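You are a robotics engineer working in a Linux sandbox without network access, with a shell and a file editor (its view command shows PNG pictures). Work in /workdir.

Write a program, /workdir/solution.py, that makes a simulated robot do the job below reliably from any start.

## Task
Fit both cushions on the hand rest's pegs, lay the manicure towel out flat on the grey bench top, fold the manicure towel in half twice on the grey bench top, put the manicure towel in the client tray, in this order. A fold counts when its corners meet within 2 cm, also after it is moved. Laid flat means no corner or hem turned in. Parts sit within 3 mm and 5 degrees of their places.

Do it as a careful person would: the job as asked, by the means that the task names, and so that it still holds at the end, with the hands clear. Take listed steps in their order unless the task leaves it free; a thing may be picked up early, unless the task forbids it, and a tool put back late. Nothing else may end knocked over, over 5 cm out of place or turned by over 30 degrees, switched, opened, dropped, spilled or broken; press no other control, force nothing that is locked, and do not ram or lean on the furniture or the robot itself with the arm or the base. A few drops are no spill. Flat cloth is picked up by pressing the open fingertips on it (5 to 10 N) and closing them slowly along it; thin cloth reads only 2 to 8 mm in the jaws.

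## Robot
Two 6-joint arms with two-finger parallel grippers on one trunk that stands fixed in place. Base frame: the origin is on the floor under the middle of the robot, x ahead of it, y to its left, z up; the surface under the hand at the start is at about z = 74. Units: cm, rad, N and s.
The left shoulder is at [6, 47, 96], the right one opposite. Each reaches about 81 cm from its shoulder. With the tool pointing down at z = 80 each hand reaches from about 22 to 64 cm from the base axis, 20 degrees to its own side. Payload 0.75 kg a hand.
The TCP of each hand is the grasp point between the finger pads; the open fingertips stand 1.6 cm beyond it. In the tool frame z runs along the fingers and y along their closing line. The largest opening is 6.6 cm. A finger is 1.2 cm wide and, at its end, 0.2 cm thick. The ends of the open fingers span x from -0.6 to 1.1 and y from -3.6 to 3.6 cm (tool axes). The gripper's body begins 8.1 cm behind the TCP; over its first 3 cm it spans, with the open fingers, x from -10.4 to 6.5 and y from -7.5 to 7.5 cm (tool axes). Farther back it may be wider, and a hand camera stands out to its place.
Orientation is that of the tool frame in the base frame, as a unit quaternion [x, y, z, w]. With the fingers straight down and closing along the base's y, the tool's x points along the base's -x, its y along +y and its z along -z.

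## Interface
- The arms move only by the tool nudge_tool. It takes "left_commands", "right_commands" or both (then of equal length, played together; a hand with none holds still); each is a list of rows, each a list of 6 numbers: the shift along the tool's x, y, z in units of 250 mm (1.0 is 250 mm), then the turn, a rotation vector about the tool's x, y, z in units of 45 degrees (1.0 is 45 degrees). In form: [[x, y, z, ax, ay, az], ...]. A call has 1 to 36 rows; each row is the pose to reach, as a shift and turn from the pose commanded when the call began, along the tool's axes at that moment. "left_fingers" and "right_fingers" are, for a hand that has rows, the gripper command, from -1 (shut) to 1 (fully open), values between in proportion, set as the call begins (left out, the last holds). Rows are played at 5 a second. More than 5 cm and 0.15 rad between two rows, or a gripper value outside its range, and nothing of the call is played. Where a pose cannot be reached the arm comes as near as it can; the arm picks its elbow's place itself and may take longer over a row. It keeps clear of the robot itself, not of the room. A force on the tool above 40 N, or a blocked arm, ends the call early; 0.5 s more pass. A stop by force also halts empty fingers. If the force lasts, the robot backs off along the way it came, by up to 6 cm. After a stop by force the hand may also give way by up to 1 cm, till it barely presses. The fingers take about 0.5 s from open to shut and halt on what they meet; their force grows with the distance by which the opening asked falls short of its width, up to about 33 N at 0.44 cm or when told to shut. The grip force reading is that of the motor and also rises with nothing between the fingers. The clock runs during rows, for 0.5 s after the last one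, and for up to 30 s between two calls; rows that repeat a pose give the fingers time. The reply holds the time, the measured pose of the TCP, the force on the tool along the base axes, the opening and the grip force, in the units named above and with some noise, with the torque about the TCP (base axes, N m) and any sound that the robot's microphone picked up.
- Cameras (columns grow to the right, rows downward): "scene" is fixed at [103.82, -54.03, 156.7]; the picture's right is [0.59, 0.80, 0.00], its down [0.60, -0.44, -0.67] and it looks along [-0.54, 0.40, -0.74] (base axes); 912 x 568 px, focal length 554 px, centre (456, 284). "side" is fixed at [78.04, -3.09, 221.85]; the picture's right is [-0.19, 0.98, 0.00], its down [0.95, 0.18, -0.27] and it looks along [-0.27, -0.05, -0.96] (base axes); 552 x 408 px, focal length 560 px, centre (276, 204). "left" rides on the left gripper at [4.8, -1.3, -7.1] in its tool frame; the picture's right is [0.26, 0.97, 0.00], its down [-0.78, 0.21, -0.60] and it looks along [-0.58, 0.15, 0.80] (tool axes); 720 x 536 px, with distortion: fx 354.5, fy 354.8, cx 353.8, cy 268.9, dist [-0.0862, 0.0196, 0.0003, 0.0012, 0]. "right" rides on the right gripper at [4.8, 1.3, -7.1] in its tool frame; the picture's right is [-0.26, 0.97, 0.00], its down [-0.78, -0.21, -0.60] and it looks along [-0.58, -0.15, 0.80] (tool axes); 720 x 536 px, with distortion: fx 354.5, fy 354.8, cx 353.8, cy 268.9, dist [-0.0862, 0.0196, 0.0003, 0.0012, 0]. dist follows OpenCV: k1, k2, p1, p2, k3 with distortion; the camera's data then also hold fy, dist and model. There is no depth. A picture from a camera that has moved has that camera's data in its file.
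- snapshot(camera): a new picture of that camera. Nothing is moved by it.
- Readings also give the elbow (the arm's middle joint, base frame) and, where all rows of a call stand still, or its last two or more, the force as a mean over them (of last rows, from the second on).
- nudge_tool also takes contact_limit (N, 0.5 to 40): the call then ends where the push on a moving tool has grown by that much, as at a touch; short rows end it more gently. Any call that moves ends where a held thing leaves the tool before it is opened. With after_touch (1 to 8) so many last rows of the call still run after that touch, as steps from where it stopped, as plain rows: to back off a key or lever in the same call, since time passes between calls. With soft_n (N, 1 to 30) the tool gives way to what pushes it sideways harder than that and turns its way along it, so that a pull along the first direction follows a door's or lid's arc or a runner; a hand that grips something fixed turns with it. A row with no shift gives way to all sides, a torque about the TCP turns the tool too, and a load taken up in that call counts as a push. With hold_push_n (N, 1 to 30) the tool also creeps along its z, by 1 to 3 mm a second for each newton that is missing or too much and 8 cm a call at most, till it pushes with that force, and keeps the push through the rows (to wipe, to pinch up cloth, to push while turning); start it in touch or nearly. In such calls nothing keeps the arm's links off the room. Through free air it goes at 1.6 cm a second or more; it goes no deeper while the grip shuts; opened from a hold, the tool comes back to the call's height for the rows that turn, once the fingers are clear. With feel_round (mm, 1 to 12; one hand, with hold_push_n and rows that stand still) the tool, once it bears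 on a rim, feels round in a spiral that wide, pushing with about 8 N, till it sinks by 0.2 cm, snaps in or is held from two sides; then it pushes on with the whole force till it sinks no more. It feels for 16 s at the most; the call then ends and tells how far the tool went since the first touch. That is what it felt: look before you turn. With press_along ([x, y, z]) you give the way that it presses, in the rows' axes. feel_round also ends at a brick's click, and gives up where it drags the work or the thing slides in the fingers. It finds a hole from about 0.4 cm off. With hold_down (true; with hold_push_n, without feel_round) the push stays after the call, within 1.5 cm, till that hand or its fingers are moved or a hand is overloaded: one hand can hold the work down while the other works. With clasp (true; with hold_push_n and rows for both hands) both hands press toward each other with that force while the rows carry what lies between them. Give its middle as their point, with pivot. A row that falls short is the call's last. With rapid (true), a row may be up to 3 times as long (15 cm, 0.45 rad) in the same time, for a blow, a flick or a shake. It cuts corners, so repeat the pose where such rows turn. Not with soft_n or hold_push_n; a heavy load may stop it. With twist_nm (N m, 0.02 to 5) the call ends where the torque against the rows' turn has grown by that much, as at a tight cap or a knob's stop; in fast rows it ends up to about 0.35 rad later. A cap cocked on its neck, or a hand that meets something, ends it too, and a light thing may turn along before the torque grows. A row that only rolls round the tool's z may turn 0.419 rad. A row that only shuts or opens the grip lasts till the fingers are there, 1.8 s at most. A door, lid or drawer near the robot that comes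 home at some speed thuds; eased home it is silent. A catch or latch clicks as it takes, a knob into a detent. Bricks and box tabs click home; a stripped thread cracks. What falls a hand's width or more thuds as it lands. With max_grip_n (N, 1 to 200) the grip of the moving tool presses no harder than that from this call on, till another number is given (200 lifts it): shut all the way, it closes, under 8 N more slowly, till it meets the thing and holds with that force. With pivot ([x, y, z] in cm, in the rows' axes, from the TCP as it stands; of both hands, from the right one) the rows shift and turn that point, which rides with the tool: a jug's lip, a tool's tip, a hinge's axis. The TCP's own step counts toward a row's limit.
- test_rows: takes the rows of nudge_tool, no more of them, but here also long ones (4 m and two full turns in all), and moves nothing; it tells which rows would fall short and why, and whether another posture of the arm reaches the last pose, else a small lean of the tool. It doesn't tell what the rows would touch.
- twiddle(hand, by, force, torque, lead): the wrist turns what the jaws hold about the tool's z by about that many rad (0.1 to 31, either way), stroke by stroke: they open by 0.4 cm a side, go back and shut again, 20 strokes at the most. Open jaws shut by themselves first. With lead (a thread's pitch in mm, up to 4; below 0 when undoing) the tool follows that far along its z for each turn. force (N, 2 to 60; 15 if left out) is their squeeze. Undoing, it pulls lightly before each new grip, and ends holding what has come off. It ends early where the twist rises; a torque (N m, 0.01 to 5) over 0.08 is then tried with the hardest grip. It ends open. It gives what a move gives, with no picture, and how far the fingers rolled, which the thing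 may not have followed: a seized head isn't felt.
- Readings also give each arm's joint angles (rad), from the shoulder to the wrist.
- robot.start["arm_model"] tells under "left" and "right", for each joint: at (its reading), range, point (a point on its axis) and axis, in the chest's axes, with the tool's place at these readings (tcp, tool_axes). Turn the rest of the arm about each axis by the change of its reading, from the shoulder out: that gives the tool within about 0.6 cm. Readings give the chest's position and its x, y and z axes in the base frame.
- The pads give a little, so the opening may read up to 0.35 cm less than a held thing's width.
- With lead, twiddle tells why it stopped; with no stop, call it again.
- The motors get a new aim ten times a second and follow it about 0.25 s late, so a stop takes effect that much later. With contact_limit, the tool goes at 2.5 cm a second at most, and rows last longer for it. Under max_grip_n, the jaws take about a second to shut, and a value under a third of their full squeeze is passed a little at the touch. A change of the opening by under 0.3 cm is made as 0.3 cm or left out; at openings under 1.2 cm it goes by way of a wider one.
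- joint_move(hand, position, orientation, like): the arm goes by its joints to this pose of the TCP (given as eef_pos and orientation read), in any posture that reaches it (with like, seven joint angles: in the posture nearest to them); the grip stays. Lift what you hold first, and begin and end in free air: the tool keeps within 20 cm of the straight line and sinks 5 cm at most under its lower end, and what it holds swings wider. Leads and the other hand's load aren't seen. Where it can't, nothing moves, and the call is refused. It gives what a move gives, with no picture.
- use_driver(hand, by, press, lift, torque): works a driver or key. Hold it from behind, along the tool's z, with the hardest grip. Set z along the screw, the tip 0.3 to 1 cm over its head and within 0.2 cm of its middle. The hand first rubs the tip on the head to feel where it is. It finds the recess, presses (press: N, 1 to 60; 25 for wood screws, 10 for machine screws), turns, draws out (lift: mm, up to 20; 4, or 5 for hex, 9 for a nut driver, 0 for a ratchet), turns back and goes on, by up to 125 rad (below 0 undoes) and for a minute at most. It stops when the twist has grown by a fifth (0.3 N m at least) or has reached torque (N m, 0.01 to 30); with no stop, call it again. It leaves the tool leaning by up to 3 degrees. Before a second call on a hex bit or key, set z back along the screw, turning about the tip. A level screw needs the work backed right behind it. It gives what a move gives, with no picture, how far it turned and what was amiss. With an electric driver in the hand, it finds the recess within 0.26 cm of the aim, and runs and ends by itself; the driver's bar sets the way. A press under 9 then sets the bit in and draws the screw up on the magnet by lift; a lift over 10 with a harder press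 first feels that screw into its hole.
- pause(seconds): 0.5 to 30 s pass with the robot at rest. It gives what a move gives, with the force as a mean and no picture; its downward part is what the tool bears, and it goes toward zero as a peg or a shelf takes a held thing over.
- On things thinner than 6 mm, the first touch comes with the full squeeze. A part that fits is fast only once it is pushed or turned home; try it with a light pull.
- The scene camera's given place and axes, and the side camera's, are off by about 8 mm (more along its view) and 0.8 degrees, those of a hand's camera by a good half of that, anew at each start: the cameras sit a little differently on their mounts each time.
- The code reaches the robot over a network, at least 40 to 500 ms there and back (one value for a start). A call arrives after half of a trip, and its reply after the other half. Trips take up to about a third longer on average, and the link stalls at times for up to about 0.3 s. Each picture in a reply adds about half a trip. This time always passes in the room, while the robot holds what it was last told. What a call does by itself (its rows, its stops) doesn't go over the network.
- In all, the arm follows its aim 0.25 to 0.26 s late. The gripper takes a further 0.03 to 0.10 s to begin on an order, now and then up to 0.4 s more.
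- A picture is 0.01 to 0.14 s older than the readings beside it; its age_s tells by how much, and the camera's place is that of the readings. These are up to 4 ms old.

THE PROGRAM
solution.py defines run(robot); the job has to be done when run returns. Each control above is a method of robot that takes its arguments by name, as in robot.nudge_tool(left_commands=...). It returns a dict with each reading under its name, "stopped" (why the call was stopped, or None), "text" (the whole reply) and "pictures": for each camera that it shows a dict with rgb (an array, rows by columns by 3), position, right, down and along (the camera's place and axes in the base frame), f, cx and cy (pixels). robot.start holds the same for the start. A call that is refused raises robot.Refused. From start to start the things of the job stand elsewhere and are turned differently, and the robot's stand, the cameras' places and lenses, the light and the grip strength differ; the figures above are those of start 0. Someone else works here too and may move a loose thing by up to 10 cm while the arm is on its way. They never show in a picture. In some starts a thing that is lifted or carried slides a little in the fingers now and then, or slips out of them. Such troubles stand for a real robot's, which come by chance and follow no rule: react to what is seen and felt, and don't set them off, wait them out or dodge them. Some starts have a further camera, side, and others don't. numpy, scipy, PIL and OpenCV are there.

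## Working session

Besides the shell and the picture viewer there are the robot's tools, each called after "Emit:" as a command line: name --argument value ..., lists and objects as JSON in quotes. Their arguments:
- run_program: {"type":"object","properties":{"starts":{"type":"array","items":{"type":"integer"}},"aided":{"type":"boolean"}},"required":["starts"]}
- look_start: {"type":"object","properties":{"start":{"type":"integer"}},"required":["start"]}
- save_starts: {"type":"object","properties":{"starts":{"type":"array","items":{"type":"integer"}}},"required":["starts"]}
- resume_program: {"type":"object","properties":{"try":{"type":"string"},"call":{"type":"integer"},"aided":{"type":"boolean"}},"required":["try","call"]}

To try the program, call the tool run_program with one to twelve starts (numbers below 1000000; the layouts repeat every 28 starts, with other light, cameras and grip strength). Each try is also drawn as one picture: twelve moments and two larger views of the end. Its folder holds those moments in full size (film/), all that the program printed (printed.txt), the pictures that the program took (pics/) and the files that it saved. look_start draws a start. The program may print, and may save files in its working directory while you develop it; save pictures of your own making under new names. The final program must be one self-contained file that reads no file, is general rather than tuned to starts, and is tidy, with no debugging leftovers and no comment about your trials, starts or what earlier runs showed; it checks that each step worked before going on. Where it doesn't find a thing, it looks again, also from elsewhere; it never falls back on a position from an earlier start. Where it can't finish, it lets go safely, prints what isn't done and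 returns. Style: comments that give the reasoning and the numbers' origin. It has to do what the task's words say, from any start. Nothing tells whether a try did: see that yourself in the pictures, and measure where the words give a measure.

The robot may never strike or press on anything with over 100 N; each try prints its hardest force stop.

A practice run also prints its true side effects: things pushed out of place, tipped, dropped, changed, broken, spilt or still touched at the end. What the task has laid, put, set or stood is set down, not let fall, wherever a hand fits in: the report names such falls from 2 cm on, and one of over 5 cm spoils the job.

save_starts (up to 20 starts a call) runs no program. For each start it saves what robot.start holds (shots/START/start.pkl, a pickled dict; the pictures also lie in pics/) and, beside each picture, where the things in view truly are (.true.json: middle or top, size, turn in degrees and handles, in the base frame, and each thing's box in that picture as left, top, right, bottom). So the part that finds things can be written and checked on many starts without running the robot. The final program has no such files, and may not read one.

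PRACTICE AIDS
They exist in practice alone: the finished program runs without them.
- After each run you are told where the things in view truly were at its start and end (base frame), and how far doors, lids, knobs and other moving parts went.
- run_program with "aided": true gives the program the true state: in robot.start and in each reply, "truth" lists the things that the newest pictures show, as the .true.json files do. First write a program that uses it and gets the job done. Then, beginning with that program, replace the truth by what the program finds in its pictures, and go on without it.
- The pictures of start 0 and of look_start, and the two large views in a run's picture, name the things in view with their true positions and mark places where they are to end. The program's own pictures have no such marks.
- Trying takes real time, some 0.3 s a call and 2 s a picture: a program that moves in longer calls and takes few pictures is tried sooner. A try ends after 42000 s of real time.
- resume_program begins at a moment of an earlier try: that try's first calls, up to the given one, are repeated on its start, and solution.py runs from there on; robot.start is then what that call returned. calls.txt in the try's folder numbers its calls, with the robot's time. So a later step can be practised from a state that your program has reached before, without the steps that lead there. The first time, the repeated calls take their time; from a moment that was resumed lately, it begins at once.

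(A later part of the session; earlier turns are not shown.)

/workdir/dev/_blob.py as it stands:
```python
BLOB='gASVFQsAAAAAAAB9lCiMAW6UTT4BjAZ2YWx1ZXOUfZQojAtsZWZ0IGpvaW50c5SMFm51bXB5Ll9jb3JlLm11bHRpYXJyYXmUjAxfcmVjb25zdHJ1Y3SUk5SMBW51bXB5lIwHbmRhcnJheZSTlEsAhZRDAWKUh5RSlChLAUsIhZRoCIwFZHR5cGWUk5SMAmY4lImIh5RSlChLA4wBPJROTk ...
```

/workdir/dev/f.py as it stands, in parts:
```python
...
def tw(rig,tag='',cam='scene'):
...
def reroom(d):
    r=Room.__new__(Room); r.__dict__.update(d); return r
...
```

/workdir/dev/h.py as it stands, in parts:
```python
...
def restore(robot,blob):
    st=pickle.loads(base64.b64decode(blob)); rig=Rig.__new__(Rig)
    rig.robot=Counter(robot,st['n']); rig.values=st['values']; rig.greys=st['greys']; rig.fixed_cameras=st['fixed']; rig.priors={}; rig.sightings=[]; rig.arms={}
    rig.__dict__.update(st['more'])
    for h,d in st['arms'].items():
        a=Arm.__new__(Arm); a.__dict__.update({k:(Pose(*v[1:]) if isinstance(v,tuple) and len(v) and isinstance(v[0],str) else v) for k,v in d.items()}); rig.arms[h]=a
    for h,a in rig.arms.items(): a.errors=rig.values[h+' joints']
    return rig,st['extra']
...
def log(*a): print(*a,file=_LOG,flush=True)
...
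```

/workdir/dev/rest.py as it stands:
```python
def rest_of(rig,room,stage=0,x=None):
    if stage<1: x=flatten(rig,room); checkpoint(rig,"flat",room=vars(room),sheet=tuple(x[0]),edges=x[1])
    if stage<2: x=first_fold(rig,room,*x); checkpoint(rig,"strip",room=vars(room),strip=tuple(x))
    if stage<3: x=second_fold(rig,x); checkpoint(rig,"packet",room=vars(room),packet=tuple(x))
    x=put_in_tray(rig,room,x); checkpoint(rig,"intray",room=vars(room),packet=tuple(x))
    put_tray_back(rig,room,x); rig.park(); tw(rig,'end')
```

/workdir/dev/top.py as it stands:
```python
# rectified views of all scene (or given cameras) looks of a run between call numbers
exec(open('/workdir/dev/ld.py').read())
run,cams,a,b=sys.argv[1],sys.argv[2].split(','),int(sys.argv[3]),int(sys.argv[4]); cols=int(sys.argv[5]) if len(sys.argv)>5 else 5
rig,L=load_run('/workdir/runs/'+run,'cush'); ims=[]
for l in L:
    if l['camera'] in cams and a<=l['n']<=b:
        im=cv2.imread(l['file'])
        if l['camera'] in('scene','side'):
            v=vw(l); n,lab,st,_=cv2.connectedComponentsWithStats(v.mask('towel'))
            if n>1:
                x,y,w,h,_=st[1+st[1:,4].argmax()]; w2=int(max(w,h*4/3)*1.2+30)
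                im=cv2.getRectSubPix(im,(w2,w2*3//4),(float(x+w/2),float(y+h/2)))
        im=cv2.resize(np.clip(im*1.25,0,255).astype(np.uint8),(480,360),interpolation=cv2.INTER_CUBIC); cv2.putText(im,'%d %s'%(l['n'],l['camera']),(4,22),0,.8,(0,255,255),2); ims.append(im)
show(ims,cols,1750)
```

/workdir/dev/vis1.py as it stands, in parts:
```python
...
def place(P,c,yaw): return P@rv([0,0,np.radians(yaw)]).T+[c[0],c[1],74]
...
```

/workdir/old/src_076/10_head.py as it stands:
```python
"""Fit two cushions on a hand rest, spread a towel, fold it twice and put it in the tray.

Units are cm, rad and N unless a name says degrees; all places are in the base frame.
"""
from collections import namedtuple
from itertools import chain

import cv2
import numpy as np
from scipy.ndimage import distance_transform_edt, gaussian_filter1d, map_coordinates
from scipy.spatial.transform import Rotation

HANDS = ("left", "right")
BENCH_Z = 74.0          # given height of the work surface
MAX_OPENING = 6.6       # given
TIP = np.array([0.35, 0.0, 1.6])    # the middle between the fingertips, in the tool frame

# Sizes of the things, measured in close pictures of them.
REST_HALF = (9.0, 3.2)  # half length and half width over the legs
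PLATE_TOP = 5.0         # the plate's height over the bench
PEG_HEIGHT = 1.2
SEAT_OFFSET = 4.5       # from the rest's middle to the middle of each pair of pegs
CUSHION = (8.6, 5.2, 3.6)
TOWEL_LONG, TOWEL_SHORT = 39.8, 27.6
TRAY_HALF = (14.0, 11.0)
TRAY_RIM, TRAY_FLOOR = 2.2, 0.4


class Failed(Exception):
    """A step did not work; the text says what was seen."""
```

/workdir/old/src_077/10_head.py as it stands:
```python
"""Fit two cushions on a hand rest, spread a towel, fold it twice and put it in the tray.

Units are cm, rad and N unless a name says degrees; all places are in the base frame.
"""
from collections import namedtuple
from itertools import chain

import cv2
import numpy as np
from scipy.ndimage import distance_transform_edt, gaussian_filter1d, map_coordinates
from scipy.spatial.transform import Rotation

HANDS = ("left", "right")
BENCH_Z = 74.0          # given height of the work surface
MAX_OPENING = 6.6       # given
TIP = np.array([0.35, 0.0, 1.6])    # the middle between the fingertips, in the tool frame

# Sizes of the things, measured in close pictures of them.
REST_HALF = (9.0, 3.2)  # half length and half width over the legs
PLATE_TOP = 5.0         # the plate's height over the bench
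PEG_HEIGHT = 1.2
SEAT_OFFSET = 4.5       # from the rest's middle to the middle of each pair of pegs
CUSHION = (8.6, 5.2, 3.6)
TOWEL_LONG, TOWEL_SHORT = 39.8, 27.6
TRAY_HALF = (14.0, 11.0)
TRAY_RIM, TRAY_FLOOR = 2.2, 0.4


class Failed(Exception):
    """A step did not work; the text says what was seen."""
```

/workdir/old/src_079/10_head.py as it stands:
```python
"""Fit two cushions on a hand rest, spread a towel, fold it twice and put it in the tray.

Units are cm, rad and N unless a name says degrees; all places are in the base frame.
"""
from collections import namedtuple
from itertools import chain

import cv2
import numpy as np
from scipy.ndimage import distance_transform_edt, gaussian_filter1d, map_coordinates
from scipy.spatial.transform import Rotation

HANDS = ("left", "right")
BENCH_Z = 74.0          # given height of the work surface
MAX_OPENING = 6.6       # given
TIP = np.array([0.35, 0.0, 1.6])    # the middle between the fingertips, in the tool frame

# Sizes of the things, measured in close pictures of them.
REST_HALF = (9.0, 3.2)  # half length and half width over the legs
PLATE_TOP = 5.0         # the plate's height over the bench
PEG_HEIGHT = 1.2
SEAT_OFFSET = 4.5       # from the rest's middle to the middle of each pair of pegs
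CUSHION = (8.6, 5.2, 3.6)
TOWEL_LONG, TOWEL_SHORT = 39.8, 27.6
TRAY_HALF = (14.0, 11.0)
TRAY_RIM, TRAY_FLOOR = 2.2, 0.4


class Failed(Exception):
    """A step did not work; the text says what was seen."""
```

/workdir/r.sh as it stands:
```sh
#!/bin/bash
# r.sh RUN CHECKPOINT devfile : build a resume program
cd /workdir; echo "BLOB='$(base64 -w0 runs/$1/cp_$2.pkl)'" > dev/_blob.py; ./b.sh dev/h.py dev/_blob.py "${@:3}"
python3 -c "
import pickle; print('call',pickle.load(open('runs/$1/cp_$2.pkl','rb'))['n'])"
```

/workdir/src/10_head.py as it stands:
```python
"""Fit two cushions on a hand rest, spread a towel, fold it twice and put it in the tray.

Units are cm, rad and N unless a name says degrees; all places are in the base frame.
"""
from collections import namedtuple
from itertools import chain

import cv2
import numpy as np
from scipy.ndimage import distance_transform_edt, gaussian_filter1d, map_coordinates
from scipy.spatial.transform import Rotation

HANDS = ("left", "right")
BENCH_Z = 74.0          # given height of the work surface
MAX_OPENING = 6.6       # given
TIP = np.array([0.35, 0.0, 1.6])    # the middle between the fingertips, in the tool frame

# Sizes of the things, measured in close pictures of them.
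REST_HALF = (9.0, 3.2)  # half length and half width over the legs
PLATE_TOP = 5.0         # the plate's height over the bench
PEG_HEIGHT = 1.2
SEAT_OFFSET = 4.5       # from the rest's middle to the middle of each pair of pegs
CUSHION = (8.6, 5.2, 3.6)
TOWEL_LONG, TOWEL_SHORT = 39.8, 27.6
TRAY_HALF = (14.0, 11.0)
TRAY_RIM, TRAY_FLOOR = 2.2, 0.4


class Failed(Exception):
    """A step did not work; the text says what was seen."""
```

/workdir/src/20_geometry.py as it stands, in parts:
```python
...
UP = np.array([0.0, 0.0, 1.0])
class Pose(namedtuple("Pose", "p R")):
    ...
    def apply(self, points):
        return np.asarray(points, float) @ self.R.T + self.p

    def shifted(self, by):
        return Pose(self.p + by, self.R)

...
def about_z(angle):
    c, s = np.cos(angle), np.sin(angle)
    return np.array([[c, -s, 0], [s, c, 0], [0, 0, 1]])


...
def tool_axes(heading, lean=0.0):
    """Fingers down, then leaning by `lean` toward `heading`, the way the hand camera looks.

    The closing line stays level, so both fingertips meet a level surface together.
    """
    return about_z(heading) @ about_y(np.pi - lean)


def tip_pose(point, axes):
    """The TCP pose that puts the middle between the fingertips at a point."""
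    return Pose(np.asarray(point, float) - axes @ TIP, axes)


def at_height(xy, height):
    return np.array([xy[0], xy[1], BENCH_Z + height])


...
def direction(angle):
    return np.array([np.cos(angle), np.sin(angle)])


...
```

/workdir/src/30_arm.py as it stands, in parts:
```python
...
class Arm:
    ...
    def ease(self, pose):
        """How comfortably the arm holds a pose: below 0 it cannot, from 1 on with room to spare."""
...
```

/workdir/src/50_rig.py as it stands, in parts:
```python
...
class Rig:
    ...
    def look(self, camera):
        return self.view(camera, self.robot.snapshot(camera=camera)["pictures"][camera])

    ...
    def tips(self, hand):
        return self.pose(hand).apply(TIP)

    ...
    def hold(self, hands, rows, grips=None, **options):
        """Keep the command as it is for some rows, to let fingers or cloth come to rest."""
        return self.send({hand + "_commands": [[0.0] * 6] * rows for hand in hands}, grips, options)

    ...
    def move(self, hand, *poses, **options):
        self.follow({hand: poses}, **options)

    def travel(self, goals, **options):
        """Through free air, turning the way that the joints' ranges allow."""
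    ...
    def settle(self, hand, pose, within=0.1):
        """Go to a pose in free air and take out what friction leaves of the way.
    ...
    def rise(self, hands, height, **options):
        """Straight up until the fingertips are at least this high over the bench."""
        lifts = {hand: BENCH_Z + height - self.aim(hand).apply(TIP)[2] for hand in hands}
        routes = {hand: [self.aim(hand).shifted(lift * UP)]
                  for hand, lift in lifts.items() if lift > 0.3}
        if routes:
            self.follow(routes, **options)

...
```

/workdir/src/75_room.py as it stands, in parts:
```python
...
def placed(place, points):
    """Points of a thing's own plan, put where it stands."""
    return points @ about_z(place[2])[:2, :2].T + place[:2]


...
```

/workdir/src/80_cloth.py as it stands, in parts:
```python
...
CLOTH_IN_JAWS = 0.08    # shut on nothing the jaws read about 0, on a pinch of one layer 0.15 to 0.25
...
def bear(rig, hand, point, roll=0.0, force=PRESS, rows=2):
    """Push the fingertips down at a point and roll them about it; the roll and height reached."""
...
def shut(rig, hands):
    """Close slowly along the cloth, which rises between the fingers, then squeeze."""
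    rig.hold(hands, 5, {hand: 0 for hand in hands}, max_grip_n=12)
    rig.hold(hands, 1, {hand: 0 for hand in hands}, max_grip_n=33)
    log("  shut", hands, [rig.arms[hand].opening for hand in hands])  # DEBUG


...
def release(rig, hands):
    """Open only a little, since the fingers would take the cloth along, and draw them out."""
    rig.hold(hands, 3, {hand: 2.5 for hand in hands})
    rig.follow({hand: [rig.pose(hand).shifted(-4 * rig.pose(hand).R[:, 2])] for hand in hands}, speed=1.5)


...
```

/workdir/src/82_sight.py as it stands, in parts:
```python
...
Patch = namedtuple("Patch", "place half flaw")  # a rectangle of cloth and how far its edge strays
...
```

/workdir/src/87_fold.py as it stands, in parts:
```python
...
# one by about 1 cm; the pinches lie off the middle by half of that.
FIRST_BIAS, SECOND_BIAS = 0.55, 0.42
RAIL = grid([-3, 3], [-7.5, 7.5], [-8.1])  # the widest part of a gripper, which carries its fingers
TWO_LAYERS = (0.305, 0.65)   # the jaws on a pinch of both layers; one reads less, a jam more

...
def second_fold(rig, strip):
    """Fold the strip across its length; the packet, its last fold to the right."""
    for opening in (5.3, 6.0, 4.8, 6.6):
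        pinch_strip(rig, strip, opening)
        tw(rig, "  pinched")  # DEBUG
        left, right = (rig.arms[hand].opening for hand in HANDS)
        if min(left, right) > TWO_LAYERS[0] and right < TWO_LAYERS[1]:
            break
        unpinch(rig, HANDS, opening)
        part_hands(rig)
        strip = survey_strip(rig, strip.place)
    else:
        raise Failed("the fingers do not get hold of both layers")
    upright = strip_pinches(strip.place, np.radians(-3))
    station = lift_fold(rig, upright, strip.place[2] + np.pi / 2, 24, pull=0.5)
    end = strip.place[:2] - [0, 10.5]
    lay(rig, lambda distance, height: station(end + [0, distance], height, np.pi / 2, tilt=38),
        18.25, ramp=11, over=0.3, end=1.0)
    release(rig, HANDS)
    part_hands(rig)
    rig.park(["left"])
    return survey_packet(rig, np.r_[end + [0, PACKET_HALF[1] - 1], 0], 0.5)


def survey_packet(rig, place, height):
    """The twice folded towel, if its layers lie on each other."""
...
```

```bash
cd /workdir; cat src/75_room.py; cat dev/dd.py; cat l.sh; python3 dev/dd.py 079_start10 079_start4 079_start28 078_start5 2>&1 | cut -c1-200
```

```text
# ---------------------------------------------------------------- the tray and the free space

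def rectangle(half, count):
    """Points along the four sides of a rectangle, short of its corners, and their outward normals."""
    normals = np.array([[1.0, 0], [0, 1], [-1, 0], [0, -1]])[:, None]
    along = np.linspace(-0.8, 0.8, count)[:, None] * normals[..., ::-1]
    return (normals + along) * half, normals + 0 * along


def placed(place, points):
    """Points of a thing's own plan, put where it stands."""
    return points @ about_z(place[2])[:2, :2].T + place[:2]


def unplaced(place, points):
    return (points - place[:2]) @ about_z(place[2])[:2, :2]


def light_at(view, points, height):
    """The log brightness at places over the bench; nan where they are hidden or out of view."""
    heights = np.full(points.shape[:-1] + (1,), BENCH_Z + height)
    pixels, seen = view.pixels(np.concatenate([points, heights], -1))
    light = sample(view.brightness, pixels)
    return np.where(seen & (light > DARK), np.log(light + 1), np.nan)


def spot_tray(view):
    """The place where a rectangle of the tray's size is brighter inside on all sides, or None."""
    low, high = SEARCH_AREA[0] - 20, SEARCH_AREA[1] + 20
    xs, ys = np.arange(low[0], high[0], 0.5), np.arange(low[1], high[1], 0.5)
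    light = light_at(view, grid(xs, ys).reshape(len(xs), len(ys), 2), TRAY_RIM / 2)
    middles = grid(*[np.arange(a, b) for a, b in zip(*SEARCH_AREA)])
    rim, outward = rectangle(TRAY_HALF, 7)
    best = (0.3, None)  # the tray's inside is some 40 % brighter than the bench
    for yaw in np.radians(np.arange(0, 180, 6)):
        cells = [2 * (middles[:, None, None] + placed([0, 0, yaw], rim + by * outward) - low) + 0.5
                 for by in (-2.2, 1.5)]
        inside, outside = (light[tuple(np.moveaxis(c.astype(int), -1, 0))] for c in cells)
        sides = np.nan_to_num(np.clip(inside - outside, -0.4, 0.4)).mean(-1)
        scores = sides.mean(-1) + sides.min(-1)
        if scores.max() > best[0]:
            best = (scores.max(), np.r_[middles[scores.argmax()], yaw])
    return best[1]


def measure_tray(view, place):
    """The tray's place by its rim, seen from over it; None if the rim is not near `place`."""
    rim, outward = (a.reshape(-1, 2) for a in rectangle(TRAY_HALF, 25))
    values = {"tray": np.array(place)}
    for reach in (3.0, 1.2, 0.8):
        steps = np.arange(-reach, reach, 0.1)
        points = placed(values["tray"], rim[:, None] + steps[:, None] * outward[:, None])
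        light = light_at(view, points, TRAY_RIM)
        fall = np.nan_to_num(light[:, :-4] - light[:, 4:])
        edge = points[np.arange(len(rim)), fall.argmax(1) + 2][fall.max(1) > 0.15]
        if len(edge) < 35:
            return None

        def misfit(values, scale):
            return box_distance(unplaced(values["tray"], edge), TRAY_HALF)
        robust_fit([(["tray"], misfit)], values, {"tray": (place, PLACE_PRIOR)}, (reach / 2, 0.2))
    log("tray", values["tray"], len(edge), np.percentile(np.abs(misfit(values, 1)), [50, 75]))  # DEBUG
    return values["tray"] if np.median(np.abs(misfit(values, 1))) < 0.4 else None


def find_tray(rig, expected=None):
    """Spot the tray, unless its place is roughly known, and measure it from the right hand."""
    for place in chain([expected], map(spot_tray, views_from_anywhere(rig))):
        if place is None:
            continue
        middle = at_height(place, 0)
        heading = bearing(rig, "right", middle)
        rig.rise(["right"], 14)
        poses = (rig.gaze("right", middle + np.r_[ahead * direction(heading), 0], heading, lean, 40)
                 for ahead, lean in ((8, -0.25), (8, -0.1), (4, 0.05), (0, 0.2)))
        pose = max(poses, key=lambda pose: min(rig.arms["right"].ease(pose), 0.5) - (pose.p[0] < 22))
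        rig.travel({"right": pose}, grips={"right": MAX_OPENING})
        close = rig.look("right")
        for guess in (spot_tray(close), place):
            measured = None if guess is None else measure_tray(close, guess)
            if measured is not None:
                return measured
    raise Failed("the tray is not to be seen")


def find_bench_edge(rig):
    """x of the bench's near edge: where the floor, or the robot, gives way to plain grey."""
    xs, ys = np.arange(8, 50, 0.25), np.arange(-30, 31, 2)
    for view in views_from_anywhere(rig):
        pixels, seen = view.pixels(grid(xs, ys, [BENCH_Z]))
        red, blue, light = (sample(a, pixels) for a in (view.red, view.blue, view.brightness))
        grey = seen & (np.abs(red) < 0.06) & (np.abs(blue) < 0.09) & (light > DARK)
        grey &= light > 0.65 * np.median(light[grey]) if grey.any() else False
        grey, seen = (a.reshape(len(xs), len(ys)) for a in (grey, seen))
        step = np.where(grey, 1, -1.0 * seen).mean(1)
        rise = np.correlate(step, np.repeat([-1, 1], 12) / 24, "valid")
        if rise.max() > 0.35:
            return xs[rise.argmax() + 12]
    raise Failed("the bench's edge is not to be seen")


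class Room:
    """Where on the bench the towel is worked on, and where the tray is and belongs."""

    def __init__(self, rig):
        self.edge = find_bench_edge(rig)
        self.rest = placed(rig.values["rest"], grid([-1, 1], [-1, 1]) * REST_HALF).min(0)
        rest_x, rest_y = self.rest  # its near right corner
        # The spread towel lies lengthwise near the edge, 1.5 cm short of the rest.  Nearer to
        # the robot than x = 25.5 the hands cannot work.
        self.sheet = np.array([max(self.edge + 2.5, 25.5), min(rest_y - TOWEL_LONG / 2 - 1.5, -4)])
        # The towel is trailed along the lane between the edge and the rest.  The bench goes on
        # for 39 cm from the rest's right end.
        self.lane = max((self.edge + rest_x) / 2, self.edge + 6, 28)
        self.lane_end = min(rest_y + 35, 45)
        # The tray stands clear of the towel, turned the way that the folded towel arrives.
        self.tray_aside = np.array([max(self.edge + 18, 49), self.sheet[1] - 41, np.radians(-30)])
        self.tray_home = self.tray = None


def tray_change(tray, goal):
    return np.r_[goal[:2] - tray[:2], wrap(goal[2] - tray[2], np.pi)]


def locate_tray(rig, room, expected=None):
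    """Measure the tray.  Where somebody else has shifted it, its home shifts with it."""
    tray = find_tray(rig, expected)
    if room.tray_home is None:
        room.tray_home = tray
    elif room.tray is not None and norm(tray[:2] - room.tray[:2]) > 2:
        room.tray_home = room.tray_home + tray_change(room.tray, tray)
    room.tray = tray


def twist_in_jaws(change, yaw, point):
    """The torque about a point of the tray that sliding it takes, per unit of friction."""
    floor = grid(np.linspace(-0.85, 0.85, 7), np.linspace(-0.8, 0.8, 5)) * TRAY_HALF
    slip = unit(change[:2] @ about_z(yaw)[:2, :2] + change[2] * floor[:, ::-1] * [-1, 1])
    lever = floor - point
    return abs((lever[:, 0] * slip[:, 1] - lever[:, 1] * slip[:, 0]).mean())


def tray_route(rig, tray, goal, cloth):
    """The right hand's poses that slide the tray to a goal, holding it by a wall.

    The jaws pass on little torque, so the grip is chosen where a plain pull does most of the
    turning.  It keeps off `cloth`, the outline of a towel in the tray's own plan.
    """
    arm, options = rig.arms["right"], []
    change = tray_change(tray, goal)
    places = tray + np.linspace(0, 1, 9)[:, None] * change
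    for rim, outward in zip(*(a.reshape(-1, 2) for a in rectangle(TRAY_HALF, 5))):
        twist = np.mean([twist_in_jaws(change, place[2], rim) for place in places[::4]])
        ahead = placed([0, 0, places[4, 2]], rim) @ unit(change[:2])
        gap = norm(cloth - (rim - 1.5 * outward)).min(initial=2.0)
        for turn in (-np.pi / 2, np.pi / 2):
            grip = tip_pose(np.r_[rim - 0.3 * outward, TRAY_FLOOR + 0.7],
                            tool_axes(angle_of(outward) + turn))
            route = [flat_pose(place) @ grip for place in places]
            rolls = [arm.joints(pose)[5] for pose in route]
            ease = min(min(arm.ease(pose), arm.ease(pose.shifted(6 * UP)), (pose.p[0] - 24) / 4)
                       for pose in route)
            score = min(ease, 0.5) - 0.08 * twist + 0.01 * ahead + gap - 0.03 * np.abs(rolls).max()
            options.append((score - 9 * (ease < 0 or np.abs(np.diff(rolls)).max() > 1), route))
            options[-1] += (rim, twist)  # DEBUG
    score, route = max(options, key=lambda option: option[0])[:2]
    log("  route", score, max(options, key=lambda option: option[0])[2:], change)  # DEBUG
    if score < -5:
        raise Failed("the tray is out of reach")
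    return route


def slide_tray(rig, room, goal, cloth):
    """Take the tray by a wall and slide it over the bench, unless it is no longer there."""
    route = tray_route(rig, room.tray, goal, cloth)
    rig.rise(["right"], 10)
    rig.travel({"right": route[0].shifted(6 * UP)}, grips={"right": 2.8}, max_grip_n=33)
    rig.settle("right", route[0].shifted(2 * UP), 0.25)
    spotted = spot_tray(rig.look("scene"))
    log("  spotted", spotted)  # DEBUG
    if spotted is not None and 3.5 < norm(spotted[:2] - room.tray[:2]) < 12:
        locate_tray(rig, room, spotted)
        return
    rig.move("right", route[0], speed=1.0)
    rig.grip("right", 0)
    log("  wall", rig.arms["right"].opening)  # DEBUG
    if rig.arms["right"].opening > 0.05:
        room.tray = None
        rig.move("right", *route[1:], speed=1.5)
        log("  slid", rig.pose("right").p - route[-1].p, np.degrees(rotvec(rig.pose("right").R @ route[-1].R.T)), rig.arms["right"].opening)  # DEBUG
    rig.grip("right", 2.6)
    locate_tray(rig, room, goal if room.tray is None else None)


def move_tray(rig, room, goal, within, cloth=np.zeros((0, 2))):
    """Slide the tray until it is within some cm and 10 degrees of what `goal()` gives."""
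    locate_tray(rig, room, room.tray)
    for _ in range(6):
        off = tray_change(room.tray, goal())
        if norm(off[:2]) < within and abs(off[2]) < np.radians(10):
            return
        slide_tray(rig, room, goal(), cloth)
    raise Failed("the tray does not slide to where it should")


# corners in the packet's frame, relative to their mean: strip, packet, drawn
import re,sys,numpy as np
np.set_printoptions(precision=1,suppress=True,linewidth=200,formatter={'float':lambda x:'%5.1f'%x})
for run in sys.argv[1:]:
    yaw=0; print('==',run); order=None
    for l in open(f'/workdir/runs/{run}/log.txt'):
        m=re.match(r'  patch \[.*?\] (\S+) \[(.*?)\].*flaw (\S+)',l)
        if m: yaw=np.radians(float(m[1])); last=m[2]+' flaw '+m[3]
        if re.match(r'  shut',l): jaws=l.split('[')[-1].strip()
        k=l.split()[0] if l.split() else ''
        if k in('strip','packet','apex') and '|' in l:
            c=np.array([[float(x) for x in g.split()] for g in re.findall(r'\(([-\d. ]+)\)',l)])
            R=np.array([[np.cos(yaw),np.sin(yaw),0],[-np.sin(yaw),np.cos(yaw),0],[0,0,1]]); c=c@R.T
            if k=='strip':
                right=[i for i in range(4) if c[i,1]<c[:,1].mean()]
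                order=None; c0=c; print('strip ',np.round(c[0]-c[3],1),np.round(c[1]-c[2],1),'right',right,last); continue
            d=c-np.r_[c[:,:2].mean(0),0]
            print('%-6s'%k,*d,'max %.2f'%max(np.linalg.norm(a-b) for a in c for b in c),jaws,last)
#!/bin/bash
# l.sh RUN [from] : condensed towel log
sed -n "/${2:-checkpoint cush}/,/^Traceback/p" runs/$1/log.txt | grep -v "^  press \|^  shut\|^tray\|route\|spotted\|wall\|slid\|stretch\|eased\|lay start\|^  patch\|checkpoint rough\|^dipped\|  corner\|hover\|  laid\|  down\|skimmed\|flaps side" | sed 's/np.float64//g; s/array//g; s/ w[0-9]* jaws/ j/' | cut -c1-${3:-165}
== 079_start10
strip  [  0.4  -0.1   0.1] [  0.4  -0.4   0.0] right [0, 3] 13.97 40.09 flaw 0.39
packet [  0.8  -0.9   0.2] [ -0.2   0.3   0.1] [ -0.7   0.8   0.1] [  0.0  -0.2   0.1] max 2.34 0.45, 0.37] 14.   20.11 flaw 0.45
apex   [  1.0  -0.8   0.4] [ -0.5   0.0   0.4] [ -0.7   0.8   0.1] [  0.1  -0.0   0.3] max 2.36 0.62] 14.   20.11 flaw 0.60
packet [  1.4  -0.0   0.9] [ -0.8  -0.7   1.0] [ -1.3   0.5   0.7] [  0.7   0.2   0.8] max 2.73 0.62] 13.7  19.66 flaw 1.29
== 079_start4
strip  [ -0.5  -0.1  -0.1] [  0.1   0.1  -0.6] right [0, 3] 13.87 39.92 flaw 0.50
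packet [ -0.2  -0.2   0.2] [ -0.6   1.1   0.5] [  0.7   0.3   0.9] [  0.1  -1.2   0.2] max 2.45 0.39, 0.48] 14.27 19.95 flaw 0.74
apex   [ -0.2  -0.2   0.2] [ -0.6   1.1   0.5] [  0.5   0.3   0.8] [  0.3  -1.2   0.2] max 2.44 0.33] 14.28 19.95 flaw 0.43
packet [  0.2  -0.4   0.6] [ -0.4   0.9   0.9] [ -0.2   0.5   1.3] [  0.5  -0.9   0.5] max 2.05 0.33] 13.68 19.57 flaw 0.79
== 079_start28
strip  [ -0.7  -0.1   0.0] [ -0.2  -0.1  -0.6] right [0, 3] 14.11 39.92 flaw 0.42
packet [ -1.6  -0.4   0.1] [  0.6   0.2   1.3] [  0.9   0.8   1.9] [  0.1  -0.6   0.4] max 3.27 0.28, 0.3] 14.09 19.71 flaw 0.79
apex   [ -1.5  -0.2   0.1] [  0.6   0.2   1.3] [  0.8   0.7   2.0] [  0.2  -0.6   0.5] max 3.15 3.71] 14.1  19.71 flaw 1.06
packet [ -1.4   0.9   0.6] [  0.6  -0.4   0.8] [  0.6  -0.4   1.4] [  0.2  -0.1   0.8] max 2.50 3.71] 13.45 19.13 flaw 0.89
== 078_start5
strip  [  0.4  -0.1   0.1] [  0.3  -0.1  -0.1] right [0, 3] 13.95 39.73 flaw 0.58
packet [  0.8  -1.0   0.2] [ -0.2   0.5   0.8] [ -0.5   0.9   0.8] [  0.0  -0.4   0.3] max 2.36 0.31, 0.48] 14.09 19.96 flaw 0.48
apex   [  0.9  -0.9   0.2] [ -0.5   0.4   0.9] [ -0.5   0.9   0.8] [  0.1  -0.3   0.4] max 2.35 1.3] 14.09 19.96 flaw 0.57
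packet [  0.8  -0.5   0.6] [ -0.6  -0.1   1.2] [ -0.5   0.7   1.2] [  0.3  -0.2   0.8] max 1.90 1.3] 13.99 18.98 flaw 1.08
```

```bash
cd /workdir; cat src/10_head.py | tail -22; grep -n "TRAY_\|REST_HALF\|^TIP" src/*.py | grep "=" | head; cat dev/cr.py; ./l.sh 079_start10 "checkpoint strip" 220; ls runs/079_start10/pics | tail -40 | tr '\n' ' '
```

```text
from scipy.spatial.transform import Rotation

HANDS = ("left", "right")
BENCH_Z = 74.0          # given height of the work surface
MAX_OPENING = 6.6       # given
TIP = np.array([0.35, 0.0, 1.6])    # the middle between the fingertips, in the tool frame

# Sizes of the things, measured in close pictures of them.
REST_HALF = (9.0, 3.2)  # half length and half width over the legs
PLATE_TOP = 5.0         # the plate's height over the bench
PEG_HEIGHT = 1.2
SEAT_OFFSET = 4.5       # from the rest's middle to the middle of each pair of pegs
CUSHION = (8.6, 5.2, 3.6)
TOWEL_LONG, TOWEL_SHORT = 39.8, 27.6
TRAY_HALF = (14.0, 11.0)
TRAY_RIM, TRAY_FLOOR = 2.2, 0.4


class Failed(Exception):
    """A step did not work; the text says what was seen."""


src/10_head.py:16:TIP = np.array([0.35, 0.0, 1.6])    # the middle between the fingertips, in the tool frame
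src/10_head.py:19:REST_HALF = (9.0, 3.2)  # half length and half width over the legs
src/10_head.py:25:TRAY_HALF = (14.0, 11.0)
src/10_head.py:26:TRAY_RIM, TRAY_FLOOR = 2.2, 0.4
src/40_vision.py:153:    length, width = REST_HALF
src/75_room.py:31:    light = light_at(view, grid(xs, ys).reshape(len(xs), len(ys), 2), TRAY_RIM / 2)
src/75_room.py:33:    rim, outward = rectangle(TRAY_HALF, 7)
src/75_room.py:48:    rim, outward = (a.reshape(-1, 2) for a in rectangle(TRAY_HALF, 25))
src/75_room.py:53:        light = light_at(view, points, TRAY_RIM)
src/75_room.py:107:        self.rest = placed(rig.values["rest"], grid([-1, 1], [-1, 1]) * REST_HALF).min(0)
# crops round the towel: RUN:call:camera ...
exec(open('/workdir/dev/ld.py').read())
ims=[]; C={}
for a in sys.argv[2:]:
    run,n,cam=a.split(':')[:3]
    if run not in C: C[run]=load_run('/workdir/runs/'+run,'cush')[1]
    l=[l for l in C[run] if l['camera']==cam and l['n']<=int(n)][-1]
    v=vw(l); im=cv2.imread(l['file'])
    n_,lab,st,_=cv2.connectedComponentsWithStats(v.mask('towel')); big=st[1:][st[1:,4]>0.15*st[1:,4].max()]
    x,y=big[:,0].min(),big[:,1].min(); w=(big[:,0]+big[:,2]).max()-x; h=(big[:,1]+big[:,3]).max()-y; w2=int(max(w,h*4/3)*1.08+10)
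    im=cv2.getRectSubPix(im,(w2,w2*3//4),(float(x+w/2),float(y+h/2)))
    im=cv2.resize(np.clip(im*1.25,0,255).astype(np.uint8),(840,630),interpolation=cv2.INTER_CUBIC); cv2.putText(im,a,(4,26),0,.9,(0,255,255),2); ims.append(im)
show(ims,int(sys.argv[1]),1800)
== checkpoint strip call 311
  ease 0.21 [(0.568303967612251), (0.35326934268226484)]
  pinched n336 t502 j 0.45 0.37 | (46.1 -21.5 0.2) (46.6 14.0 0.1) (46.3 14.3 0.1) (46.0 -21.5 0.1) open 0.46 top 2.6 D 0.14 0.42 35.50 35.80 35.80 35.51
  hanging n340 t510 j 0.34 0.35 | (46.7 -3.3 6.2) (46.7 -1.3 7.1) (45.5 -3.5 5.5) (46.2 -3.5 5.7) open 0.07 top 25.7 D 0.73 2.97 2.19 0.73 1.40 2.66
packet n355 t538 j 6.59 6.59 | (44.8 3.7 0.2) (43.7 4.8 0.1) (43.1 5.3 0.1) (43.9 4.4 0.1) open 0.27 top 1.7 D 1.14 0.78 1.56 1.20 2.34 0.45
== checkpoint packet call 355
apex n370 t563 j 6.59 0.58 | (44.3 3.5 0.4) (42.8 4.2 0.4) (42.5 5.0 0.1) (43.4 4.2 0.3) open 0.24 top 2.7 D 1.14 0.91 1.66 1.22 2.36 0.61
  draw [ 53.02 -52.82] yaw -3.156277624490073 1.9031257862920519
drawn n374 t572 j 6.59 2.53 | (42.6 -33.2 0.9) (42.2 -35.5 1.0) (41.0 -35.4 0.7) (42.1 -33.7 0.8) open 0.27 top 3.5 D 0.71 1.24 2.34 2.03 2.73 1.81
packet n378 t576 j 6.59 6.56 | (42.6 -33.2 0.9) (42.2 -35.5 1.0) (41.0 -35.4 0.7) (42.1 -33.7 0.8) open 0.27 top 3.5 D 0.71 1.24 2.34 2.03 2.73 1.81
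  inside [-3.68 -2.42 -4.64 -2.84]
end n394 t599 j 6.59 6.58 | (41.1 -25.6 0.9) (41.6 -27.8 1.0) (40.5 -28.1 0.7) (40.7 -26.2 0.9) open 0.26 top 3.2 D 0.72 1.18 2.26 1.92 2.58 1.84 tray {'centre': [51.9, -31.9, 75.1], 'yaw': -95.0}
341_left.json 341_left.png 342_right.json 342_right.png 343_scene.json 343_scene.png 369_scene.json 369_scene.png 373_scene.json 373_scene.png 377_scene.json 377_scene.png 380_scene.json 380_scene.png 387_right.json 387_right.png 388_scene.json 388_scene.png 390_right.json 390_right.png 392_right.json 392_right.png 403_scene.json 403_scene.png 407_scene.json 407_scene.png 410_right.json 410_right.png 411_scene.json 411_scene.png 413_right.json 413_right.png 415_right.json 415_right.png 418_scene.json 418_scene.png 425_right.json 425_right.png 427_scene.json 427_scene.png 
```

```bash
cd /workdir; python3 - <<'E'
import re
p='src/87_fold.py'; s=open(p).read()
s=s.replace("FIRST_BIAS, SECOND_BIAS = 0.55, 0.42","FIRST_BIAS, SECOND_BIAS = 0.0, 0.0").replace("TWO_LAYERS = (0.305, 0.65)","TWO_LAYERS = (0.26, 0.9)")
s=s.replace("if min(left, right) > TWO_LAYERS[0] and right < TWO_LAYERS[1]:","if left > CLOTH_IN_JAWS and TWO_LAYERS[0] < right < TWO_LAYERS[1]:")
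open(p,'w').write(s)
E
cat > dev/k1.py <<'E'
def fold_pose(xy,h,yaw,tilt):
    # closing line along the packet's y; tilt>0 puts the body on the fold's outer side
    return tip_pose(at_height(xy,h), about_z(yaw)@about_x(tilt)@tool_axes(0))
def about_x(a): return Rotation.from_rotvec([a,0,0]).as_matrix()
def peek(rig,tag,place):
    try: return survey_packet(rig,place,0.5)
    except Failed as e: log('peek',e)
@guarded
def run(robot):
    rig,x=restore(robot,BLOB); room=reroom(x['room']); strip=Patch(*x['strip'])
    packet=second_fold(rig,strip)
    yaw=packet.place[2]; out=direction(yaw-np.pi/2)
    xy=placed(packet.place,np.array([0,0.8-packet.half[1]]))
    p=fold_pose(xy,1.0,yaw,0); log('ease',rig.arms['right'].ease(p), fold_pose(xy,1.0,yaw,0.7).R[:,2])
    rig.travel({'right':p.shifted(5*UP)},grips={'right':4.6},max_grip_n=33)
    rig.settle('right',p.shifted(1.8*UP),0.2); rig.move('right',p,speed=0.5); log(rig.tips('right')); rig.look('right')
    shut(rig,['right']); tw(rig,'gripped'); rig.look('right')
    T=np.radians(42)
    rig.move('right',fold_pose(xy+1.5*out,2,yaw,T/2),fold_pose(xy+4*out,1.2,yaw,T),speed=1); tw(rig,'tilted'); log(rig.tips('right'))
    release(rig,['right']); tw(rig,'released')
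    q=fold_pose(xy+4*out,1.2,yaw,T)
    p2=peek(rig,'',packet.place+np.r_[3*out,0])
    rig.travel({'right':q.shifted(-5*q.R[:,2])},grips={'right':3.0}); rig.move('right',q,speed=0.7); shut(rig,['right']); tw(rig,'regripped')
    # full lift and lay
    e=xy+4*out
    rig.move('right',fold_pose(e-3*out,8,yaw,T/2),fold_pose(e-12*out,18,yaw,0),fold_pose(e-20*out,24,yaw,0),speed=2); rig.hold(['right'],4); tw(rig,'hanging')
    rig.move('right',fold_pose(e-22*out,19.5,yaw,0),speed=1)
    rig.move('right',fold_pose(e-16*out,16,yaw,0),fold_pose(e-8*out,8,yaw,T/2),fold_pose(e-1*out,2,yaw,T),speed=2.5); rig.move('right',fold_pose(e,1.2,yaw,T),speed=1); tw(rig,'relaid')
    release(rig,['right']); tw(rig,'released')
    p3=peek(rig,'',packet.place+np.r_[3*out,0])
    # crease
    c=placed(p3.place,np.array([0,-p3.half[1]])); ax=tool_axes(p3.place[2]+np.pi/2)
    P=lambda d,h: tip_pose(at_height(c-d*out,h),ax)
    rig.travel({'right':P(3,6)}); rig.settle('right',P(3,2),0.2); rig.move('right',P(2.5,1.4),P(0.8,1.0),speed=0.5); bear(rig,'right',P(0.8,0).apply(TIP),rows=8); tw(rig,'creasing')
    rig.rise(['right'],6,speed=1); tw(rig,'creased')
    peek(rig,'',p3.place)
E
./r.sh 079_start10 strip dev/f.py dev/rest.py dev/k1.py
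```

```text
call 311
```

Emit:
resume_program --try "079_start10" --call 311 --aided true

```text
start 10: the program ran to its end; ended at 660 s after 126 calls; force stops 0; side effects: none; picture: runs/081_start10/film.png
truly, at the start (base frame, cm): cushion middle [33.8, 27.3, 75.8], turned -94.0 degrees; cushion middle [39.4, 15.3, 75.8], turned 106.0 degrees; manicure towel middle [40.9, -7.5, 75.9], its own corners [[38.9, -1.0, 74.2], [31.4, -12.8, 75.7], [49.2, -8.7, 74.1], [38.9, -0.5, 75.6]], 25% lying open; grey bench top top [53.0, -5.0, 74.0], turned -90.0 degrees; tray top [51.6, -31.2, 74.4], turned -94.0 degrees; hand rest middle [49.0, 29.5, 77.1], turned -90.0 degrees
truly, at the end (base frame, cm): cushion middle [49.5, 33.8, 80.8], turned 88.0 degrees; cushion middle [49.2, 24.9, 80.8], turned 88.0 degrees; manicure towel middle [37.8, -11.1, 74.8], its own corners [[44.3, -6.1, 75.0], [43.5, -1.6, 74.1], [43.0, -2.2, 74.1], [42.0, -2.4, 74.1]], 26% lying open; grey bench top top [53.0, -5.0, 74.0], turned -90.0 degrees; tray top [49.9, -43.5, 74.4], turned -119.0 degrees; hand rest middle [49.4, 29.3, 77.1], turned -92.0 degrees
   [329] STOP stopped in row 2 (right hand): the held thing left the tool; the commanded pose is now the measured one
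   [364] STOP stopped in row 5 (right hand): the held thing left the tool; the commanded pose is now the measured one
   [416] right hand out of reach, approached as far as the arm can
```

```bash
cd /workdir; sed 's/np.float64//g' runs/081_start10/log.txt | cut -c1-210; python3 dev/top.py 081_start10 right 340 440 4
```

```text
  ease 0.23 [(0.5514286919109486), (0.3698791889861104)]
  press left [ 0.06 -0.02  0.62] level 0.4 roll 0.3 head -181 lean 20
  press right [ 0.12 -0.02  0.44] level 0.1 roll -0.2 head -1 lean 10
  hover 0.63
  shut ('left', 'right') [0.32, 0.26]
  pinched n336 t503 w2312 jaws 0.32 0.26 | (46.5 -21.5 0.2) (46.2 14.6 0.1) (45.9 14.9 0.1) (46.4 -21.4 0.1) open 0.46 top 2.6 D 0.17 0.42 36.10 36.30 36.41 36.00
  patch [39.2  -3.57] -6.4 [13.9  38.92] 1408 [-0.67 -0.39 -0.    0.36  0.62] flaw 0.67
strip n345 t518 w2391 jaws 6.59 6.59 | (44.7 -23.0 0.2) (48.0 14.7 0.1) (47.8 15.0 0.1) (44.6 -22.9 0.1) open 0.5 top 1.3 D 0.17 0.36 37.84 38.03 38.13 37.75
  ease 0.26 [(0.5082396876276812), (0.4009610198557141)]
  press left [-0.01 -0.02  0.63] level 0.4 roll 0.2 head -186 lean 20
  press right [0.06 0.04 0.43] level 0.3 roll 0.1 head -6 lean 10
  hover 0.46
  shut ('left', 'right') [0.29, 0.38]
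  pinched n371 t554 w2644 jaws 0.29 0.38 | (46.7 -20.0 0.2) (48.5 12.4 0.1) (48.0 13.3 0.1) (46.5 -20.0 0.1) open 0.44 top 3.5 D 0.22 1.03 32.45 33.33 33.33 32.46
  hanging n375 t562 w2711 jaws 0.29 0.38 | (47.2 -3.6 6.9) (48.6 -2.6 8.5) (47.0 -2.2 6.0) (46.8 -3.7 6.3) open 0.07 top 26.0 D 0.73 2.99 2.35 1.54 1.68 3.05
  lay start n379 t568 w2773 jaws 0.27 0.37 | (47.0 14.6 1.6) (48.3 15.7 4.2) (46.5 16.0 1.5) (46.7 14.3 1.3) open 0.08 top 19.9 D 0.52 3.26 3.11 1.72 1.49 3.60
  laid n382 t573 w2826 jaws 0.29 0.37 | (44.3 3.0 0.2) (45.9 2.9 0.1) (43.8 4.6 0.1) (43.1 3.8 0.3) open 0.26 top 2.9 D 1.45 2.70 1.61 1.08 1.68 2.95
  patch [38.66 -5.56] 1.3 [14.38 20.43] 578 [-1.47 -0.65  0.    0.42  0.55] flaw 1.16
packet n390 t590 w2863 jaws 6.59 6.59 | (45.0 3.3 0.3) (46.5 3.1 0.1) (44.6 5.0 0.1) (43.8 4.2 0.3) open 0.28 top 2.6 D 1.50 2.69 1.53 1.15 1.76 2.92
ease 2.028732366780515 [-0.01  0.64 -0.76]
[ 38.77 -15.05  74.87]
  shut ['right'] [0.69]
gripped n397 t601 w2901 jaws 6.59 0.69 | (45.0 3.3 0.3) (46.5 3.0 0.1) (44.6 4.9 0.1) (43.8 4.2 0.3) open 0.27 top 2.6 D 1.50 2.69 1.54 1.08 1.66 2.96
tilted n400 t603 w2921 jaws 6.59 0.27 | (44.4 0.1 0.3) (45.9 -0.3 0.1) (43.9 1.5 0.1) (43.2 1.0 0.2) open 0.27 top 2.7 D 1.50 2.69 1.57 0.87 1.50 3.00
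[ 38.89 -18.59  75.56]
released n403 t606 w2932 jaws 6.59 2.46 | (44.4 0.2 0.3) (45.9 -0.3 0.1) (43.9 1.5 0.1) (43.2 1.0 0.2) open 0.28 top 2.7 D 1.45 2.69 1.59 0.87 1.41 3.00
  patch [38.19 -9.36] 3.3 [14.45 20.67] 573 [-1.19 -0.5   0.01  0.26  0.52] flaw 0.97
packet n407 t611 w2940 jaws 6.59 6.59 | (44.4 0.2 0.3) (45.9 -0.3 0.1) (43.9 1.5 0.1) (43.2 1.0 0.2) open 0.28 top 2.7 D 1.45 2.69 1.59 0.87 1.41 3.00
  shut ['right'] [0.3]
regripped n412 t622 w2971 jaws 6.59 0.30 | (44.4 0.1 0.4) (45.9 -0.4 0.1) (43.8 1.3 0.1) (43.2 1.0 0.2) open 0.27 top 2.7 D 1.51 2.70 1.61 0.68 1.37 3.04
hanging n415 t627 w3002 jaws 6.59 0.26 | (43.1 -2.0 5.0) (43.3 -1.2 5.0) (42.4 -2.1 3.9) (41.6 -2.8 3.6) open 0.05 top 24.7 D 2.20 1.68 0.82 1.10 1.31 2.72
relaid n419 t633 w3029 jaws 6.59 0.27 | (44.4 -6.0 0.8) (43.7 -0.2 0.1) (43.3 -2.6 0.1) (42.2 -2.6 0.1) open 0.24 top 3.2 D 4.11 2.43 5.88 1.10 3.64 2.83
released n422 t636 w3037 jaws 6.59 2.46 | (44.3 -6.0 0.8) (43.7 -0.2 0.1) (43.2 -2.6 0.1) (42.2 -2.6 0.1) open 0.25 top 3.3 D 4.06 2.45 5.87 1.00 3.64 2.83
  patch [ 37.58 -10.33] 7.6 [14.08 18.8 ] 538 [-0.64 -0.34  0.01  0.86  1.23] flaw 1.08
packet n426 t641 w3045 jaws 6.59 6.59 | (44.3 -6.0 0.8) (43.7 -0.2 0.1) (43.2 -2.6 0.1) (42.2 -2.6 0.1) open 0.25 top 3.3 D 4.06 2.45 5.87 1.00 3.64 2.83
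creasing n431 t651 w3073 jaws 6.59 6.59 | (44.3 -6.1 1.0) (43.4 -1.0 0.1) (43.0 -2.2 0.1) (42.0 -2.4 0.1) open 0.26 top 3.2 D 4.45 1.26 5.26 1.02 4.21 1.98
creased n433 t654 w3084 jaws 6.59 6.59 | (44.3 -6.1 1.0) (43.5 -1.6 0.1) (43.0 -2.2 0.1) (42.0 -2.4 0.1) open 0.26 top 3.2 D 4.45 0.78 4.66 1.02 4.21 1.70
  patch [ 37.34 -11.4 ] 7.1 [14.12 19.46] 544 [-0.79 -0.59 -0.01  0.57  0.81] flaw 0.79
packet n437 t659 w3093 jaws 6.59 6.59 | (44.3 -6.1 1.0) (43.5 -1.6 0.1) (43.0 -2.2 0.1) (42.0 -2.4 0.1) open 0.26 top 3.2 D 4.45 0.78 4.66 1.02 4.21 1.70Traceback (most recent call last):
  File "/workdir/dev/top.py", line 4, in <module>
    rig,L=load_run('/workdir/runs/'+run,'cush'); ims=[]
          ~~~~~~~~^^^^^^^^^^^^^^^^^^^^^^^^^^^^^
  File "<string>", line 21, in load_run
FileNotFoundError: [Errno 2] No such file or directory: '/workdir/runs/081_start10/cp_cush.pkl'
```

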